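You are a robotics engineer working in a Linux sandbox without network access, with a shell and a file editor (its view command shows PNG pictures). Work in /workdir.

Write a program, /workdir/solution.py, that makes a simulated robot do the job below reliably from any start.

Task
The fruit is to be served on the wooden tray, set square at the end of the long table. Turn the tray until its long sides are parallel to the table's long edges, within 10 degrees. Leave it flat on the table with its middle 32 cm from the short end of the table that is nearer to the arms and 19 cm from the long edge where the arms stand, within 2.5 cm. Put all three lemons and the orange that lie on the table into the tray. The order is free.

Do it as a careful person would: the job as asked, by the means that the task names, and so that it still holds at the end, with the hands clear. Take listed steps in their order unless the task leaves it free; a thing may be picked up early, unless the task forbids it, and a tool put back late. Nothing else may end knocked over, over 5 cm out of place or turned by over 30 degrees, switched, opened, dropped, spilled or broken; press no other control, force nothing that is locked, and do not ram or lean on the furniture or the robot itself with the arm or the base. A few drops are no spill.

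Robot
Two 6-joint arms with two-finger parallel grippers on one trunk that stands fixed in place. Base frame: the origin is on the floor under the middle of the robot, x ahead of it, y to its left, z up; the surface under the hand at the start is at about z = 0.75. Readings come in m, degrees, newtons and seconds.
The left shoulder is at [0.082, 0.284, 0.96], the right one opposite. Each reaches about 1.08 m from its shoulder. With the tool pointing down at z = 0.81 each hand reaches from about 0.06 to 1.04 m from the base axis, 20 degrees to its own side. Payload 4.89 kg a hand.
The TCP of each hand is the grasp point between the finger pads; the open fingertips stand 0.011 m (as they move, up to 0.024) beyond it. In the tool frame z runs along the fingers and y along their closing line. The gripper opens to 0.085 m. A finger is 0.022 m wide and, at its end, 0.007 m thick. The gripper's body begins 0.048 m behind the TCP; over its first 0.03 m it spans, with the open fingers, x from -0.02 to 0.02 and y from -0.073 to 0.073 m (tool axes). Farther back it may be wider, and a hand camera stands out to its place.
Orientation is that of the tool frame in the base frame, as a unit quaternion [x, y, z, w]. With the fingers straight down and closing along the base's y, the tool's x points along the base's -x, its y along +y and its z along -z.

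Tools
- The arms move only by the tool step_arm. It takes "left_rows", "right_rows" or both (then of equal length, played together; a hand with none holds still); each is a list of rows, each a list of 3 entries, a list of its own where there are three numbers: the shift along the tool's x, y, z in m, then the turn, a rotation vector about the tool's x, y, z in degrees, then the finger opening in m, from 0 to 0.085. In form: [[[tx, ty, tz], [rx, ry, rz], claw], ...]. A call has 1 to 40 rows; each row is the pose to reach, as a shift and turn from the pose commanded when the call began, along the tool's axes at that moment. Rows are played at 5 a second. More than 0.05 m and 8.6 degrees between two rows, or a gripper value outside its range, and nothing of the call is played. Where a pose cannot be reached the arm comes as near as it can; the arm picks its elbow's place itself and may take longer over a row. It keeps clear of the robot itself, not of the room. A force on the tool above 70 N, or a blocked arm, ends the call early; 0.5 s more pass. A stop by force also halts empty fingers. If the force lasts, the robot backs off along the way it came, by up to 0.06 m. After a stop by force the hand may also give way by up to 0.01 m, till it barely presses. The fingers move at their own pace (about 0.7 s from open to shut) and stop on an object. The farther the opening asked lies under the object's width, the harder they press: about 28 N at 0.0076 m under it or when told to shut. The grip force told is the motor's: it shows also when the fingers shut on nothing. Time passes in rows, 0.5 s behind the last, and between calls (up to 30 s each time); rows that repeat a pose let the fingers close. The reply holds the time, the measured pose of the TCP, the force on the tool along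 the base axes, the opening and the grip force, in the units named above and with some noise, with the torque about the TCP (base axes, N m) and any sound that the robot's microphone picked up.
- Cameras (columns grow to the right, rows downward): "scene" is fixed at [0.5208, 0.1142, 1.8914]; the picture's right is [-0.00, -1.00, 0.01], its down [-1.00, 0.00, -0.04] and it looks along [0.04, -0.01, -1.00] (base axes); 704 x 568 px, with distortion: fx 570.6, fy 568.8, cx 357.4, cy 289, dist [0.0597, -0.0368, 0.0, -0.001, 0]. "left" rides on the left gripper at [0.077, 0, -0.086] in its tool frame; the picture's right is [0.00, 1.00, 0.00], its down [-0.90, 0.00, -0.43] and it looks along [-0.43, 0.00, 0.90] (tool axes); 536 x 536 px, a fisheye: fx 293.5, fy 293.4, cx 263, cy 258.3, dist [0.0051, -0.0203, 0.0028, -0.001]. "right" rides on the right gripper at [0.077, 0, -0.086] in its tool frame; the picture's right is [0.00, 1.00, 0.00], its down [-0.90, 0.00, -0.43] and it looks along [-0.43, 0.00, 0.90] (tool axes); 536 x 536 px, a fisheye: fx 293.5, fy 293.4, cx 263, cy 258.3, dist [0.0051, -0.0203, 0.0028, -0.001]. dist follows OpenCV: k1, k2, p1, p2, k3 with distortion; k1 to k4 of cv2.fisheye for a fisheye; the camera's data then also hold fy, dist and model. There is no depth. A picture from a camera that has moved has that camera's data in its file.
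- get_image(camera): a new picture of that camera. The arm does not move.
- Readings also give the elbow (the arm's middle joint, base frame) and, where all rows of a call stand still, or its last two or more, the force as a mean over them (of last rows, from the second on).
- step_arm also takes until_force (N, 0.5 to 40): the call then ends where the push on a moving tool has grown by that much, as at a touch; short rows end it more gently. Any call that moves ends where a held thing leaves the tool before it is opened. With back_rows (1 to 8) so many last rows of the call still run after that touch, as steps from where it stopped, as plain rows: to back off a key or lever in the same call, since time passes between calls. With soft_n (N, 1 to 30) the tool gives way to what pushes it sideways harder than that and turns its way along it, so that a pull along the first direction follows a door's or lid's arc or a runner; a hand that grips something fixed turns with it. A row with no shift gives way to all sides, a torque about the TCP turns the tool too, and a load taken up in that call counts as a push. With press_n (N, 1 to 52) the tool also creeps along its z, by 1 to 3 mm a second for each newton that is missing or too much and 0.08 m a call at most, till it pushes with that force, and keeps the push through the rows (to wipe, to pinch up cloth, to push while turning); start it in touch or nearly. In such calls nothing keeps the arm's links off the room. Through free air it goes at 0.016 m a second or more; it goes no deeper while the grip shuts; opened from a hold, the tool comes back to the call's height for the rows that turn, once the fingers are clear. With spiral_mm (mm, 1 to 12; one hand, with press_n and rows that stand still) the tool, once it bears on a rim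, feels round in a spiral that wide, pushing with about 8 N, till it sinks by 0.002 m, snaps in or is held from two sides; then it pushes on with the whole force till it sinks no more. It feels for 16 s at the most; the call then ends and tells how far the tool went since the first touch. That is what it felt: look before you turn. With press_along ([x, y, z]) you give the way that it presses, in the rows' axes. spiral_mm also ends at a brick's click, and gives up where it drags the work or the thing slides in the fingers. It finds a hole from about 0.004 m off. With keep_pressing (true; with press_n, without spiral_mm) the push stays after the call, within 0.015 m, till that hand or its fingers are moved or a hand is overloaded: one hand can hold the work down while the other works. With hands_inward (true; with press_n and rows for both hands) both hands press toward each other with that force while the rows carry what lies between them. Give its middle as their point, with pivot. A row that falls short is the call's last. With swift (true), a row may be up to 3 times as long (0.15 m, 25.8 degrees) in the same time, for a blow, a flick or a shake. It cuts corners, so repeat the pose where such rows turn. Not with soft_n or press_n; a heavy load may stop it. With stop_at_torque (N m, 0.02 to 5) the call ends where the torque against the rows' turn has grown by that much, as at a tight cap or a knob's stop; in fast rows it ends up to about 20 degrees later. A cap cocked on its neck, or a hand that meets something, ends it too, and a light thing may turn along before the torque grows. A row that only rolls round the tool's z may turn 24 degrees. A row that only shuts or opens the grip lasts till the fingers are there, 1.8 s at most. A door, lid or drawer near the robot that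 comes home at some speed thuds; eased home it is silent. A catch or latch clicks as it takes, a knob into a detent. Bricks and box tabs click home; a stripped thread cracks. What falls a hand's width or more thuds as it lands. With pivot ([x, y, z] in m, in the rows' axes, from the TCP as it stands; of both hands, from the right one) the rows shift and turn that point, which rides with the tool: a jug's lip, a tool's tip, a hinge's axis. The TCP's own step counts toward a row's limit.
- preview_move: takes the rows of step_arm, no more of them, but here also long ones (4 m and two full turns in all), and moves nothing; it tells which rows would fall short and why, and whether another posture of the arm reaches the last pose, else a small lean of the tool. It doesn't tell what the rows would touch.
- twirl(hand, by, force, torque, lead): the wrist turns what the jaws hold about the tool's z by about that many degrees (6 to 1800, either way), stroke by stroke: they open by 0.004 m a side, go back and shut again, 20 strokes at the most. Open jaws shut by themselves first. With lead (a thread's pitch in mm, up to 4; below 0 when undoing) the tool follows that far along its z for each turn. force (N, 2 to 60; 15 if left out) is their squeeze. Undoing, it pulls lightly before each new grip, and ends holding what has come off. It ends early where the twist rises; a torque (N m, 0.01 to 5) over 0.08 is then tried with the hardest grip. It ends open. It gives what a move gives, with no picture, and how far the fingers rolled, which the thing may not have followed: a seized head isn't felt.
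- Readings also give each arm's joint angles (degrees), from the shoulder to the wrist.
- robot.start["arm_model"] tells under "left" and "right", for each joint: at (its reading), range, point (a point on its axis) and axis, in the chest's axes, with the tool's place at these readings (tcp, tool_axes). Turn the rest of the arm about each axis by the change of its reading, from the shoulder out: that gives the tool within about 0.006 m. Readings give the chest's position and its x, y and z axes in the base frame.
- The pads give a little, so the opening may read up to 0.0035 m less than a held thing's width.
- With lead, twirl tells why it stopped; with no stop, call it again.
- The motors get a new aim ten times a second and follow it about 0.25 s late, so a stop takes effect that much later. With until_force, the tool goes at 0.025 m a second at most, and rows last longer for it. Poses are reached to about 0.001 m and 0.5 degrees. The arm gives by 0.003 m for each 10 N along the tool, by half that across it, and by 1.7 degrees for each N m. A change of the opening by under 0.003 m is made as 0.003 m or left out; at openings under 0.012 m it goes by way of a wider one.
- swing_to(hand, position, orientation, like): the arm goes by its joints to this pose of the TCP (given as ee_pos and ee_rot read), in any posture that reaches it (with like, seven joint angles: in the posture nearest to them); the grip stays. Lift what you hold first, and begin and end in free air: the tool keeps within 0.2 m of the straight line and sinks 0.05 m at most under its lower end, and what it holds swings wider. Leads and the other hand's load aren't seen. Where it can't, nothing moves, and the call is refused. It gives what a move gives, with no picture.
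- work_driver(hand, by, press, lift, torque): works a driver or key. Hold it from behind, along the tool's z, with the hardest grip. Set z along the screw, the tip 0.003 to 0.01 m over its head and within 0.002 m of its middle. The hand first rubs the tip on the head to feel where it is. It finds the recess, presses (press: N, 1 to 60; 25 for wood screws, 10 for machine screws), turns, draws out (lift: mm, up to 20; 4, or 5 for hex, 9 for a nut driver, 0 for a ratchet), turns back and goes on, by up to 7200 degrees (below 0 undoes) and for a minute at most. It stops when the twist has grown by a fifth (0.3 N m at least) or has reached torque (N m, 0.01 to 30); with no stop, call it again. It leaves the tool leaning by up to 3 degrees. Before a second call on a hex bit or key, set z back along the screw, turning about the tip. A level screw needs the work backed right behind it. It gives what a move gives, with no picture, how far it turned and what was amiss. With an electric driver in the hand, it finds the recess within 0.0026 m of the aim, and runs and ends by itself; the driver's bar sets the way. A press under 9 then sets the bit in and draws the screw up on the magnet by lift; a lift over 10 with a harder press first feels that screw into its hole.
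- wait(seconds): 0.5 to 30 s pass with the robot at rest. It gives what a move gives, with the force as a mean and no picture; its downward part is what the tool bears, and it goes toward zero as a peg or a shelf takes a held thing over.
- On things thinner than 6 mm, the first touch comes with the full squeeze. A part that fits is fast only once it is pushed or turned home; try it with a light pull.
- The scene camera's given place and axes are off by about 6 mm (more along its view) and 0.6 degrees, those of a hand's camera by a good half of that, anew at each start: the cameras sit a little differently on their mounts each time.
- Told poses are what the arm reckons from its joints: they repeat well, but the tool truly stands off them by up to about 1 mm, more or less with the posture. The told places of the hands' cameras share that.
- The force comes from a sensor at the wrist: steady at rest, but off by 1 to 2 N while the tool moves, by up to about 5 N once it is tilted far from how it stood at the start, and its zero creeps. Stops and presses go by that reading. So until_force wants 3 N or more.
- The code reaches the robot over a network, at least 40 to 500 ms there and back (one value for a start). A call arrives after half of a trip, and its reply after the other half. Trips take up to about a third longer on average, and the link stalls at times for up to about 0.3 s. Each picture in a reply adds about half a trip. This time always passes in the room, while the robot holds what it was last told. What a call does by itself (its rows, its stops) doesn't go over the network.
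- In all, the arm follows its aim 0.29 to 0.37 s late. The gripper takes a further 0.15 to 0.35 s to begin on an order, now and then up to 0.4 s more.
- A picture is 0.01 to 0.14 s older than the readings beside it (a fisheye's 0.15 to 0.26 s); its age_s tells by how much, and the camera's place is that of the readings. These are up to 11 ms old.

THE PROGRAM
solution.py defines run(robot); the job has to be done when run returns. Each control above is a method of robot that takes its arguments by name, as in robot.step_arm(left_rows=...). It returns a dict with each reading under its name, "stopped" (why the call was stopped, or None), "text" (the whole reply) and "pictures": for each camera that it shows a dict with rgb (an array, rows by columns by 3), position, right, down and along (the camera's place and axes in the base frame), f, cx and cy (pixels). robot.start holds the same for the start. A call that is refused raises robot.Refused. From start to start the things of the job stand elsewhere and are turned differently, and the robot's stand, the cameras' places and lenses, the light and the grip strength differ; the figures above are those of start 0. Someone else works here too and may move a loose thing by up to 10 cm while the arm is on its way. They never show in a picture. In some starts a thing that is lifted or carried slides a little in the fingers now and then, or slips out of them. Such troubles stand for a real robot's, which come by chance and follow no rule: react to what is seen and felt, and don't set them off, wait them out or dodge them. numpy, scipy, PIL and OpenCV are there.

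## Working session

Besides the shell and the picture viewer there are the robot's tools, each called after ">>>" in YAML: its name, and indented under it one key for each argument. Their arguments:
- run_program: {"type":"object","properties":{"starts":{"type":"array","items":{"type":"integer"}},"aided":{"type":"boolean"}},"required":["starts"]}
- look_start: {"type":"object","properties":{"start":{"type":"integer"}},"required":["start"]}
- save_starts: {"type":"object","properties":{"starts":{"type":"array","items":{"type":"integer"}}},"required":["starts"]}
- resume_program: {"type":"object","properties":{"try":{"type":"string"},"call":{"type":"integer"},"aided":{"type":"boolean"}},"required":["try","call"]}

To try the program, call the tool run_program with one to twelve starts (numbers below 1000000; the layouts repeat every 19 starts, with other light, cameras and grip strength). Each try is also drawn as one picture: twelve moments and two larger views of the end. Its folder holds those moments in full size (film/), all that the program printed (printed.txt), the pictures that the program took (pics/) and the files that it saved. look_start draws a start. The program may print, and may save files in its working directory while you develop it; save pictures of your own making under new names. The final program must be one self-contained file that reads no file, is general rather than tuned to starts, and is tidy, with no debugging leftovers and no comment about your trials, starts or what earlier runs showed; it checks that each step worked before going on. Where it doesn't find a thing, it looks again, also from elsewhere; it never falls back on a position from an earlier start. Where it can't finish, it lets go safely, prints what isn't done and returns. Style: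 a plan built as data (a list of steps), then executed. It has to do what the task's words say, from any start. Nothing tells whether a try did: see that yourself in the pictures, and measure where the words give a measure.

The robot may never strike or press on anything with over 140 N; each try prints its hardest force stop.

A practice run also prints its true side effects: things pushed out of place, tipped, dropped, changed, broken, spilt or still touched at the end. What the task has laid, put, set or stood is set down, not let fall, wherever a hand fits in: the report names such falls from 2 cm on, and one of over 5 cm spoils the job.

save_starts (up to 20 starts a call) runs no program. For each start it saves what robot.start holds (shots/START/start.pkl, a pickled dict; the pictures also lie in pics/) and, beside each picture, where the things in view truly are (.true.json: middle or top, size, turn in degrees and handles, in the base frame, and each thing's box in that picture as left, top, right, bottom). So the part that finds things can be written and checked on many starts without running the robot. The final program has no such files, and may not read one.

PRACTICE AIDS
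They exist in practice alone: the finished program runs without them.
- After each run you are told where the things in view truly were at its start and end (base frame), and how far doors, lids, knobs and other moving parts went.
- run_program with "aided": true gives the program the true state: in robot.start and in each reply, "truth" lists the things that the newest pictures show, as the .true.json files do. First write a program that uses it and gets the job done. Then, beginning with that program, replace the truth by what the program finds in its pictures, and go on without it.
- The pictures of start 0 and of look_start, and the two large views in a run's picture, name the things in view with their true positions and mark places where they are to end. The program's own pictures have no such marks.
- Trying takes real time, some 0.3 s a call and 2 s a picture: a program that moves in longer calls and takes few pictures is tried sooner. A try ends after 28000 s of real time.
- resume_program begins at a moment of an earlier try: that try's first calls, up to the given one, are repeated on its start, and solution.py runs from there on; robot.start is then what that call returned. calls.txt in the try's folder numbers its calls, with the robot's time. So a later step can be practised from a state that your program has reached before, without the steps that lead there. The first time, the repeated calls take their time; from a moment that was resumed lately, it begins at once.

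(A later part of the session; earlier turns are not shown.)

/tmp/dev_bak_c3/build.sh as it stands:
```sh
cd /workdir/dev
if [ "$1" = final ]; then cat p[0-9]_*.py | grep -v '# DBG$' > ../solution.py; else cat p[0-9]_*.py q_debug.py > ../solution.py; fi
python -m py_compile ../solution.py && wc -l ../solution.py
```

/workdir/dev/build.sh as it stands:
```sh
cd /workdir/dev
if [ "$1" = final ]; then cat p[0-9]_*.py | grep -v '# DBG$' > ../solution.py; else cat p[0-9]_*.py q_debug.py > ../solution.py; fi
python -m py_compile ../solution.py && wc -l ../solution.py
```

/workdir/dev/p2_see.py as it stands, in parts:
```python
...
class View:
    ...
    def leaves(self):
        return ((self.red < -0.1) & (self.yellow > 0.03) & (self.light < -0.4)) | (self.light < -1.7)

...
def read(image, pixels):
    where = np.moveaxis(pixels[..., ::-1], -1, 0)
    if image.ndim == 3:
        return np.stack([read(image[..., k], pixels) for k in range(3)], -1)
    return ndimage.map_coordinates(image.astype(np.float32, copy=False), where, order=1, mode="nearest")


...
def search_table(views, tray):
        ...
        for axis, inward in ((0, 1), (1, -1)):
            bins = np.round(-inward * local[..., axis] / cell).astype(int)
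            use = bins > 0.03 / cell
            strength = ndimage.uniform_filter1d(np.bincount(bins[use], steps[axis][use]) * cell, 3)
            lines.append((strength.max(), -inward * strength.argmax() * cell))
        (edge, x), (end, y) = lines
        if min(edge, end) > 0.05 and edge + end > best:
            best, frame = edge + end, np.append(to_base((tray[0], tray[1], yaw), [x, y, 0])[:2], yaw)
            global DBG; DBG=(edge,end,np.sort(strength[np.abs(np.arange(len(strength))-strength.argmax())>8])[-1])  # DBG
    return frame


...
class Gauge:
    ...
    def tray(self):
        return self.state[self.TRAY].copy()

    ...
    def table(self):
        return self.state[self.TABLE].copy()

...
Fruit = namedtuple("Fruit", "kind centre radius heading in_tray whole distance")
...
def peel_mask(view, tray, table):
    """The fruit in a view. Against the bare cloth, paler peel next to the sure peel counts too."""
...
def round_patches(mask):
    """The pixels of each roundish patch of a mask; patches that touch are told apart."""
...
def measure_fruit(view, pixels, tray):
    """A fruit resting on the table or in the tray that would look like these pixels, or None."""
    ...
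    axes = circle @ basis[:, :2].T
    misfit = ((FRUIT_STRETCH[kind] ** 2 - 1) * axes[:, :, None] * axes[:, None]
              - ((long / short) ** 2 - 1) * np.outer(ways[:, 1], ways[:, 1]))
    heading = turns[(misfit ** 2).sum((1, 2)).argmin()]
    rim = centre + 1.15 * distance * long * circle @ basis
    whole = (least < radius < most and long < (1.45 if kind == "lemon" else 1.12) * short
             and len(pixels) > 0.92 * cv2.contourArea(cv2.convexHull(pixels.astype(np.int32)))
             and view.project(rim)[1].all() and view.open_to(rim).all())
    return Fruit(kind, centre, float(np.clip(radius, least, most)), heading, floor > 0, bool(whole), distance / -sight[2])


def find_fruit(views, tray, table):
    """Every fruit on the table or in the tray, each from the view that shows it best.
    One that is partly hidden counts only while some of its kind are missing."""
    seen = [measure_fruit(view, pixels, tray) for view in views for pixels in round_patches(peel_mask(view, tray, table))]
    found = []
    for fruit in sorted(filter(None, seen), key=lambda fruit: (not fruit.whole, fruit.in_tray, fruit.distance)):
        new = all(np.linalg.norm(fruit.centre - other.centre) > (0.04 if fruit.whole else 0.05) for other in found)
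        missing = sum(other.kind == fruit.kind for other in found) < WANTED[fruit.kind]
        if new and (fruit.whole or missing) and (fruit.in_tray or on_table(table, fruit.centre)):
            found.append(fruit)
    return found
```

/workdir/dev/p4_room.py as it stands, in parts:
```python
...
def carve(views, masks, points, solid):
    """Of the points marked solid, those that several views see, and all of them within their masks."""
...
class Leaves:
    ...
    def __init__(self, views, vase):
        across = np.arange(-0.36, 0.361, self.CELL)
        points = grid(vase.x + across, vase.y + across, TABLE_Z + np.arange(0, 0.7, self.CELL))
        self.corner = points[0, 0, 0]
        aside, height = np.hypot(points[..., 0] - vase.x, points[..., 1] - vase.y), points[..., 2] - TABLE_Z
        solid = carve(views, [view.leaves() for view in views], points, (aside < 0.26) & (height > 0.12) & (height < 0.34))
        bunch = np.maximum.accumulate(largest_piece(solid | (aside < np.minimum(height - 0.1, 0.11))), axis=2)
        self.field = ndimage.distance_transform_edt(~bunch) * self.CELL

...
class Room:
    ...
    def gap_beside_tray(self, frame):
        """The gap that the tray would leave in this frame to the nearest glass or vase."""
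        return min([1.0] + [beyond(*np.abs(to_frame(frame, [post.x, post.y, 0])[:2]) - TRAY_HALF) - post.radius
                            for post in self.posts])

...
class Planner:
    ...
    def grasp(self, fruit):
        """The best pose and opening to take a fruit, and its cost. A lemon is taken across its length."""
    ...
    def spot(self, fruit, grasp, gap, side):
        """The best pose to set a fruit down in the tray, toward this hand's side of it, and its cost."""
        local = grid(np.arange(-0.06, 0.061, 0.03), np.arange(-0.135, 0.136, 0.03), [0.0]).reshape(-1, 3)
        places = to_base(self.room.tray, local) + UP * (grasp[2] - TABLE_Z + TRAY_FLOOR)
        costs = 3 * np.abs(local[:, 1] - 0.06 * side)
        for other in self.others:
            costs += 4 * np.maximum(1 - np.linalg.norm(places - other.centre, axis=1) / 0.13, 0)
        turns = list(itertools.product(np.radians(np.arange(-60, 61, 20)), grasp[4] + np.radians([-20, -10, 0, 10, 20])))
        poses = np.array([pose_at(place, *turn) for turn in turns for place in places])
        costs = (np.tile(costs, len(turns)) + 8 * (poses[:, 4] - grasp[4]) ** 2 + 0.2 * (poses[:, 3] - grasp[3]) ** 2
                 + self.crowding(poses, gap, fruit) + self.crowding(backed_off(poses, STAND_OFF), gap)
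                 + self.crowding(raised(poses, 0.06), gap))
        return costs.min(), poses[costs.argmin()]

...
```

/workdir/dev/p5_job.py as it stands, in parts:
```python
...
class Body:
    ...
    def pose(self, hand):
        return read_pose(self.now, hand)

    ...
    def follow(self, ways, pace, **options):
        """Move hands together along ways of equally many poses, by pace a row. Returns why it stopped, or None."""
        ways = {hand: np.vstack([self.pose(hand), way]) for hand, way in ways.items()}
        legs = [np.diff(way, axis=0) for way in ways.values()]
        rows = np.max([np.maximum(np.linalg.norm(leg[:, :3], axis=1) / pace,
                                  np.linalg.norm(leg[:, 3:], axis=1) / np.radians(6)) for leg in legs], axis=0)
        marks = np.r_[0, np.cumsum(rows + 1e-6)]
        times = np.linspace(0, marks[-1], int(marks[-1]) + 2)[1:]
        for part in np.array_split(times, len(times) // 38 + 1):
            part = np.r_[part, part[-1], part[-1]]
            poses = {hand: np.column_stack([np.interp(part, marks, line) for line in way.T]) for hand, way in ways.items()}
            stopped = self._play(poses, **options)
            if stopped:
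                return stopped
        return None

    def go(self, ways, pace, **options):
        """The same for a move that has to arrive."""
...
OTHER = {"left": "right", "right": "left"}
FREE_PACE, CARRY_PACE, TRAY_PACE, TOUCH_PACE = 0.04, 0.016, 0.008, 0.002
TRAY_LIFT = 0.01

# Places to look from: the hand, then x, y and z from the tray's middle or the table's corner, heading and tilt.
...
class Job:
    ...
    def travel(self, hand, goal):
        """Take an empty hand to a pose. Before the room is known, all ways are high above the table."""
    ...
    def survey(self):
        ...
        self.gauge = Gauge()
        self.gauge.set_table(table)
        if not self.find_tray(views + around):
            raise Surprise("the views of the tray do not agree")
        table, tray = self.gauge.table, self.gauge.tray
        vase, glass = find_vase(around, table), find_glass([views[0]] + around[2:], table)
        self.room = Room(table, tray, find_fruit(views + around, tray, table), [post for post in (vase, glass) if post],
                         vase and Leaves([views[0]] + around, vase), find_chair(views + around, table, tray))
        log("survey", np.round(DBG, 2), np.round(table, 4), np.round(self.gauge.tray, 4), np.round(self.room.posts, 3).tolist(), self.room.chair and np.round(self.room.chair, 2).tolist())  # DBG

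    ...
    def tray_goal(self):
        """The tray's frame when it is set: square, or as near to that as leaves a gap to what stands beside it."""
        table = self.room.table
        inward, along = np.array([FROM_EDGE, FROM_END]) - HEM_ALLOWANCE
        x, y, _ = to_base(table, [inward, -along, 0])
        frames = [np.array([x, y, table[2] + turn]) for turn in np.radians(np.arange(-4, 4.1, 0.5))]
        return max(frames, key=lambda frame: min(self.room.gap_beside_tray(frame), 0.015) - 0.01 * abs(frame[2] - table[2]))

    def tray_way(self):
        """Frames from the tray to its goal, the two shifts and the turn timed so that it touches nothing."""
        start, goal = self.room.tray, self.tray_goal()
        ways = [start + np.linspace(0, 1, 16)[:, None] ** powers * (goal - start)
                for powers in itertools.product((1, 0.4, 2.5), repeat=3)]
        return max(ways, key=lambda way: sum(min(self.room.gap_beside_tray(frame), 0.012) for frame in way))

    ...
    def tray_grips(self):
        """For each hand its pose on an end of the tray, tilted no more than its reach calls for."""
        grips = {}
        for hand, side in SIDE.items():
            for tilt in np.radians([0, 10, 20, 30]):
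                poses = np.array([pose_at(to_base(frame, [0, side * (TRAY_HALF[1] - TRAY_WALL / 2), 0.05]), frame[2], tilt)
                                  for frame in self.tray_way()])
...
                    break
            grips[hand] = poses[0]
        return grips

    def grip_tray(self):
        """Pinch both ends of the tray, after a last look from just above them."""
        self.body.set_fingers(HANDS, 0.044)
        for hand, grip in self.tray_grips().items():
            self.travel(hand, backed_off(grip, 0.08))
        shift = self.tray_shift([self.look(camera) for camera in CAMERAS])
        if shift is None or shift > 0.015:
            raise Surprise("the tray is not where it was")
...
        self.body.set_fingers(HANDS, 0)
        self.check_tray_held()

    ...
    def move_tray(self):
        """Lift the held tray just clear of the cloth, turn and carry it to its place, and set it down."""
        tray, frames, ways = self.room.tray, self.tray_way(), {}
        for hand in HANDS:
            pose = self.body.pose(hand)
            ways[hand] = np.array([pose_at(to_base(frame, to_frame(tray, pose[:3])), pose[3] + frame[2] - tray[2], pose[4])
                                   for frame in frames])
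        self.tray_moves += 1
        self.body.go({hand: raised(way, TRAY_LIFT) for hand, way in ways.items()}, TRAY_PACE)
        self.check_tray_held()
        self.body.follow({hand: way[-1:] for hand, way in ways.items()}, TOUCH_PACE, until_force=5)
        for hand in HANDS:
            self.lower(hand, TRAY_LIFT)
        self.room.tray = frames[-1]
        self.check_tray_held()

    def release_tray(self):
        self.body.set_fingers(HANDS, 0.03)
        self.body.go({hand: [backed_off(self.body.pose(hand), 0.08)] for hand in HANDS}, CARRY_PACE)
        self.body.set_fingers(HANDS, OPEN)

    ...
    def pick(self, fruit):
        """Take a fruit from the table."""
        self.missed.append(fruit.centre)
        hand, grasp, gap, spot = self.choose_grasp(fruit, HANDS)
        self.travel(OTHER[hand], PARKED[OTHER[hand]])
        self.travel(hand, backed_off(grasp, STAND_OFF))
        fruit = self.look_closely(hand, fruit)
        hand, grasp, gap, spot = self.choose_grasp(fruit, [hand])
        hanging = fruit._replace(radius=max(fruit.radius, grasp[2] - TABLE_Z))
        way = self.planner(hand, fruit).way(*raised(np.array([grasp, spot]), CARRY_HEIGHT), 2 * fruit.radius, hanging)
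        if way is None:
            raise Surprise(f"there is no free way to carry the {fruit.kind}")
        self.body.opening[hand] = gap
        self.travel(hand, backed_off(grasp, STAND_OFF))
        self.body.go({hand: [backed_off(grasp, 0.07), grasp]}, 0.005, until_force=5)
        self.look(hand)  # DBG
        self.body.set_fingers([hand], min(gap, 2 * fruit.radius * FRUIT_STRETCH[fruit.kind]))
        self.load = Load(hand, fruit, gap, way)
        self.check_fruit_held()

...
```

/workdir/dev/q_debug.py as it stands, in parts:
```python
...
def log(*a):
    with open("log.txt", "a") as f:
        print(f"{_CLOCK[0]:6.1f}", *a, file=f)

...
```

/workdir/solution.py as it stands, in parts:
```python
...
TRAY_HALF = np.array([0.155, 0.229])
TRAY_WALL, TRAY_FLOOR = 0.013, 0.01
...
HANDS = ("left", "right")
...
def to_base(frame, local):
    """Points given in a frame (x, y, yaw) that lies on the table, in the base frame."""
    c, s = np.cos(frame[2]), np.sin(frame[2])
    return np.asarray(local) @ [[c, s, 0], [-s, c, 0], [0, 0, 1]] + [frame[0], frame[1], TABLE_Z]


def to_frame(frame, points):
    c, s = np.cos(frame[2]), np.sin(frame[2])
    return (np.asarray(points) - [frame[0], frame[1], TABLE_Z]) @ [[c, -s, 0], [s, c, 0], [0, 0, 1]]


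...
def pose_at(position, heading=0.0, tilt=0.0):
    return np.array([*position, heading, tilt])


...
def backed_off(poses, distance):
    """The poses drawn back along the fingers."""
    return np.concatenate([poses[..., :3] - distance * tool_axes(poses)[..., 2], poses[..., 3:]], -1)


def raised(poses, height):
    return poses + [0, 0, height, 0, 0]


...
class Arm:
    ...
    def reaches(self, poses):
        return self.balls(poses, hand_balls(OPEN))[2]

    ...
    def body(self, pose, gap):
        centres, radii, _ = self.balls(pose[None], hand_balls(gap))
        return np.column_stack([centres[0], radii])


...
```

```bash
cd /workdir/dev; python - <<'E'
def sub(p,pairs):
    s=open(p).read()
    for a,b in pairs:
        assert s.count(a)==1,(p,a)
        s=s.replace(a,b)
    open(p,'w').write(s)
sub('p2_see.py',[
("""            global DBG; DBG=(edge,end,np.sort(strength[np.abs(np.arange(len(strength))-strength.argmax())>8])[-1])  # DBG
""",""),
("""    return Fruit(kind, centre, float(np.clip(radius, least, most)), heading, floor > 0, bool(whole), distance / -sight[2])
""","""    radius = float(np.clip(radius, least, most))
    return Fruit(kind, centre, radius, heading, floor > 0, bool(whole), distance / -sight[2])
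"""),
("""    seen = [measure_fruit(view, pixels, tray) for view in views for pixels in round_patches(peel_mask(view, tray, table))]
""","""    seen = [measure_fruit(view, pixels, tray)
            for view in views for pixels in round_patches(peel_mask(view, tray, table))]
""")])
sub('p4_room.py',[
("""        solid = carve(views, [view.leaves() for view in views], points, (aside < 0.26) & (height > 0.12) & (height < 0.34))
""","""        around = (aside < 0.26) & (height > 0.12) & (height < 0.34)
        solid = carve(views, [view.leaves() for view in views], points, around)
"""),
("""        turns = list(itertools.product(np.radians(np.arange(-60, 61, 20)), grasp[4] + np.radians([-20, -10, 0, 10, 20])))
""","""        tilts = grasp[4] + np.radians([-20, -10, 0, 10, 20])
        turns = list(itertools.product(np.radians(np.arange(-60, 61, 20)), tilts))
""")])
sub('p5_job.py',[
("""            poses = {hand: np.column_stack([np.interp(part, marks, line) for line in way.T]) for hand, way in ways.items()}
""","""            poses = {hand: np.column_stack([np.interp(part, marks, line) for line in way.T])
                     for hand, way in ways.items()}
"""),
("""        return max(frames, key=lambda frame: min(self.room.gap_beside_tray(frame), 0.015) - 0.01 * abs(frame[2] - table[2]))
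""","""        merits = [min(self.room.gap_beside_tray(frame), 0.015) - 0.01 * abs(frame[2] - table[2]) for frame in frames]
        return frames[np.argmax(merits)]
"""),
("""            for tilt in np.radians([0, 10, 20, 30]):
                poses = np.array([pose_at(to_base(frame, [0, side * (TRAY_HALF[1] - TRAY_WALL / 2), 0.05]), frame[2], tilt)
                                  for frame in self.tray_way()])
                if self.body.arms[hand].reaches(np.vstack([raised(poses, TRAY_LIFT), backed_off(poses, 0.08)])).all():
                    break
""","""            end = [0, side * (TRAY_HALF[1] - TRAY_WALL / 2), 0.05]
            for tilt in np.radians([0, 10, 20, 30]):
                poses = np.array([pose_at(to_base(frame, end), frame[2], tilt) for frame in self.tray_way()])
                needed = np.vstack([raised(poses, TRAY_LIFT), backed_off(poses, TRAY_STAND_OFF)])
                if self.body.arms[hand].reaches(needed).all():
                    break
"""),
("self.travel(hand, backed_off(grip, 0.08))","self.travel(hand, backed_off(grip, TRAY_STAND_OFF))"),
("{hand: [backed_off(self.body.pose(hand), 0.08)] for hand in HANDS}","{hand: [backed_off(self.body.pose(hand), TRAY_STAND_OFF)] for hand in HANDS}"),
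("TRAY_LIFT = 0.01\n","TRAY_LIFT, TRAY_STAND_OFF = 0.01, 0.08\n"),
("""        self.body.go({hand: [backed_off(grip, 0.05), grip] for hand, grip in self.tray_grips().items()}, 0.005, until_force=5)
""","""        ways = {hand: [backed_off(grip, 0.05), grip] for hand, grip in self.tray_grips().items()}
        self.body.go(ways, APPROACH_PACE, until_force=5)
"""),
("[backed_off(grasp, 0.07), grasp]}, 0.005, until_force=5)","[backed_off(grasp, 0.07), grasp]}, APPROACH_PACE, until_force=5)"),
("FREE_PACE, CARRY_PACE, TRAY_PACE, TOUCH_PACE = 0.04, 0.016, 0.008, 0.002","FREE_PACE, CARRY_PACE, TRAY_PACE, APPROACH_PACE, TOUCH_PACE = 0.04, 0.016, 0.008, 0.005, 0.002"),
("""            ways[hand] = np.array([pose_at(to_base(frame, to_frame(tray, pose[:3])), pose[3] + frame[2] - tray[2], pose[4])
                                   for frame in frames])
""","""            end, heading = to_frame(tray, pose[:3]), pose[3] - tray[2]
            ways[hand] = np.array([pose_at(to_base(frame, end), frame[2] + heading, pose[4]) for frame in frames])
"""),
('log("survey", np.round(DBG, 2), ','log("survey", '),
])
E
sh build.sh final; awk 'length>120{print FNR": "length}' ../solution.py; sed -n '/^class Job/,$p' ../solution.py | sed -n '95,215p'
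```

```text
1177 ../solution.py
        frames = [np.array([x, y, table[2] + turn]) for turn in np.radians(np.arange(-4, 4.1, 0.5))]
        merits = [min(self.room.gap_beside_tray(frame), 0.015) - 0.01 * abs(frame[2] - table[2]) for frame in frames]
        return frames[np.argmax(merits)]

    def tray_way(self):
        """Frames from the tray to its goal, the two shifts and the turn timed so that it touches nothing."""
        start, goal = self.room.tray, self.tray_goal()
        ways = [start + np.linspace(0, 1, 16)[:, None] ** powers * (goal - start)
                for powers in itertools.product((1, 0.4, 2.5), repeat=3)]
        return max(ways, key=lambda way: sum(min(self.room.gap_beside_tray(frame), 0.012) for frame in way))

    def tray_is_set(self):
        off = self.room.tray - self.tray_goal()
        return np.hypot(*off[:2]) < 0.002 + 0.0015 * min(self.tray_moves, 4) and abs(off[2]) < np.radians(3)

    def in_trays_way(self, fruit):
        """Whether the tray, or the fingers on its ends, would sweep over this fruit."""
        x, y = np.abs([to_frame(frame, fruit.centre)[:2] for frame in self.tray_way()]).T
        clear = np.minimum(beyond(x - TRAY_HALF[0], y - TRAY_HALF[1]), beyond(x - 0.012, y - TRAY_HALF[1] - 0.028))
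        return clear.min() < FRUIT_STRETCH[fruit.kind] * fruit.radius + 0.006

    def tray_shift(self, views):
        """Note where these views show the tray. Returns how far that is from where it was, or None if they don't."""
        before = self.room.tray
        if not (self.find_tray(views) or self.gauge.fit(views, before)):
            return None
        self.room.tray = self.gauge.tray
        return np.linalg.norm((self.room.tray - before) * [1, 1, TRAY_HALF[1]])

    def tray_grips(self):
        """For each hand its pose on an end of the tray, tilted no more than its reach calls for."""
        grips = {}
        for hand, side in SIDE.items():
            end = [0, side * (TRAY_HALF[1] - TRAY_WALL / 2), 0.05]
            for tilt in np.radians([0, 10, 20, 30]):
                poses = np.array([pose_at(to_base(frame, end), frame[2], tilt) for frame in self.tray_way()])
                needed = np.vstack([raised(poses, TRAY_LIFT), backed_off(poses, TRAY_STAND_OFF)])
                if self.body.arms[hand].reaches(needed).all():
                    break
            grips[hand] = poses[0]
        return grips

    def grip_tray(self):
        """Pinch both ends of the tray, after a last look from just above them."""
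        self.body.set_fingers(HANDS, 0.044)
        for hand, grip in self.tray_grips().items():
            self.travel(hand, backed_off(grip, TRAY_STAND_OFF))
        shift = self.tray_shift([self.look(camera) for camera in CAMERAS])
        if shift is None or shift > 0.015:
            raise Surprise("the tray is not where it was")
        ways = {hand: [backed_off(grip, 0.05), grip] for hand, grip in self.tray_grips().items()}
        self.body.go(ways, APPROACH_PACE, until_force=5)
        self.body.set_fingers(HANDS, 0)
        self.check_tray_held()

    def check_tray_held(self):
        if not all(0.005 < self.body.gap(hand) < 0.025 for hand in HANDS):
            raise Surprise("the fingers do not hold the tray's ends")

    def move_tray(self):
        """Lift the held tray just clear of the cloth, turn and carry it to its place, and set it down."""
        tray, frames, ways = self.room.tray, self.tray_way(), {}
        for hand in HANDS:
            pose = self.body.pose(hand)
            end, heading = to_frame(tray, pose[:3]), pose[3] - tray[2]
            ways[hand] = np.array([pose_at(to_base(frame, end), frame[2] + heading, pose[4]) for frame in frames])
        self.tray_moves += 1
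        self.body.go({hand: raised(way, TRAY_LIFT) for hand, way in ways.items()}, TRAY_PACE)
        self.check_tray_held()
        self.body.follow({hand: way[-1:] for hand, way in ways.items()}, TOUCH_PACE, until_force=5)
        for hand in HANDS:
            self.lower(hand, TRAY_LIFT)
        self.room.tray = frames[-1]
        self.check_tray_held()

    def release_tray(self):
        self.body.set_fingers(HANDS, 0.03)
        self.body.go({hand: [backed_off(self.body.pose(hand), TRAY_STAND_OFF)] for hand in HANDS}, CARRY_PACE)
        self.body.set_fingers(HANDS, OPEN)

    def choose_grasp(self, fruit, hands):
        """The hand, its pose and opening to take a fruit, and its pose to set the fruit down."""
        options = []
        for hand in hands:
            parked = self.body.arms[OTHER[hand]].body(PARKED[OTHER[hand]], OPEN)
            planner = Planner(self.room, self.body.arms[hand], parked, fruit)
            cost, grasp, gap = planner.grasp(fruit)
            more, spot = planner.spot(fruit, grasp, gap, SIDE[hand])
            options.append((cost + more, hand, grasp, gap, spot))
        cost, *best = min(options, key=lambda option: option[0])
        if cost > BLOCKED:
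            raise Surprise(f"there is no room to take the {fruit.kind}")
        return best

    def look_closely(self, hand, fruit):
        """The fruit as the hand's camera sees it from nearby. It and the tray have to be where they were."""
        view = self.look(hand)
        if (self.tray_shift([self.look("scene"), view]) or 0) > 0.015:
            raise Surprise("the tray has been moved")
        closer = None
        for one in find_fruit([view], self.room.tray, self.room.table):
            if one.kind == fruit.kind and np.linalg.norm(one.centre - fruit.centre) < 0.025:
                closer = one if one.whole or one.radius > 0.9 * fruit.radius else fruit
            elif one.whole and all(np.linalg.norm(one.centre - other.centre) > 0.025 for other in self.room.fruit):
                self.room.fruit.append(one)
        if closer is None:
            raise Surprise(f"the {fruit.kind} is not where it was")
        self.room.fruit = [closer if one is fruit else one for one in self.room.fruit]
        return closer

    def pick(self, fruit):
        """Take a fruit from the table."""
        self.missed.append(fruit.centre)
        hand, grasp, gap, spot = self.choose_grasp(fruit, HANDS)
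        self.travel(OTHER[hand], PARKED[OTHER[hand]])
        self.travel(hand, backed_off(grasp, STAND_OFF))
        fruit = self.look_closely(hand, fruit)
        hand, grasp, gap, spot = self.choose_grasp(fruit, [hand])
        hanging = fruit._replace(radius=max(fruit.radius, grasp[2] - TABLE_Z))
        way = self.planner(hand, fruit).way(*raised(np.array([grasp, spot]), CARRY_HEIGHT), 2 * fruit.radius, hanging)
        if way is None:
```

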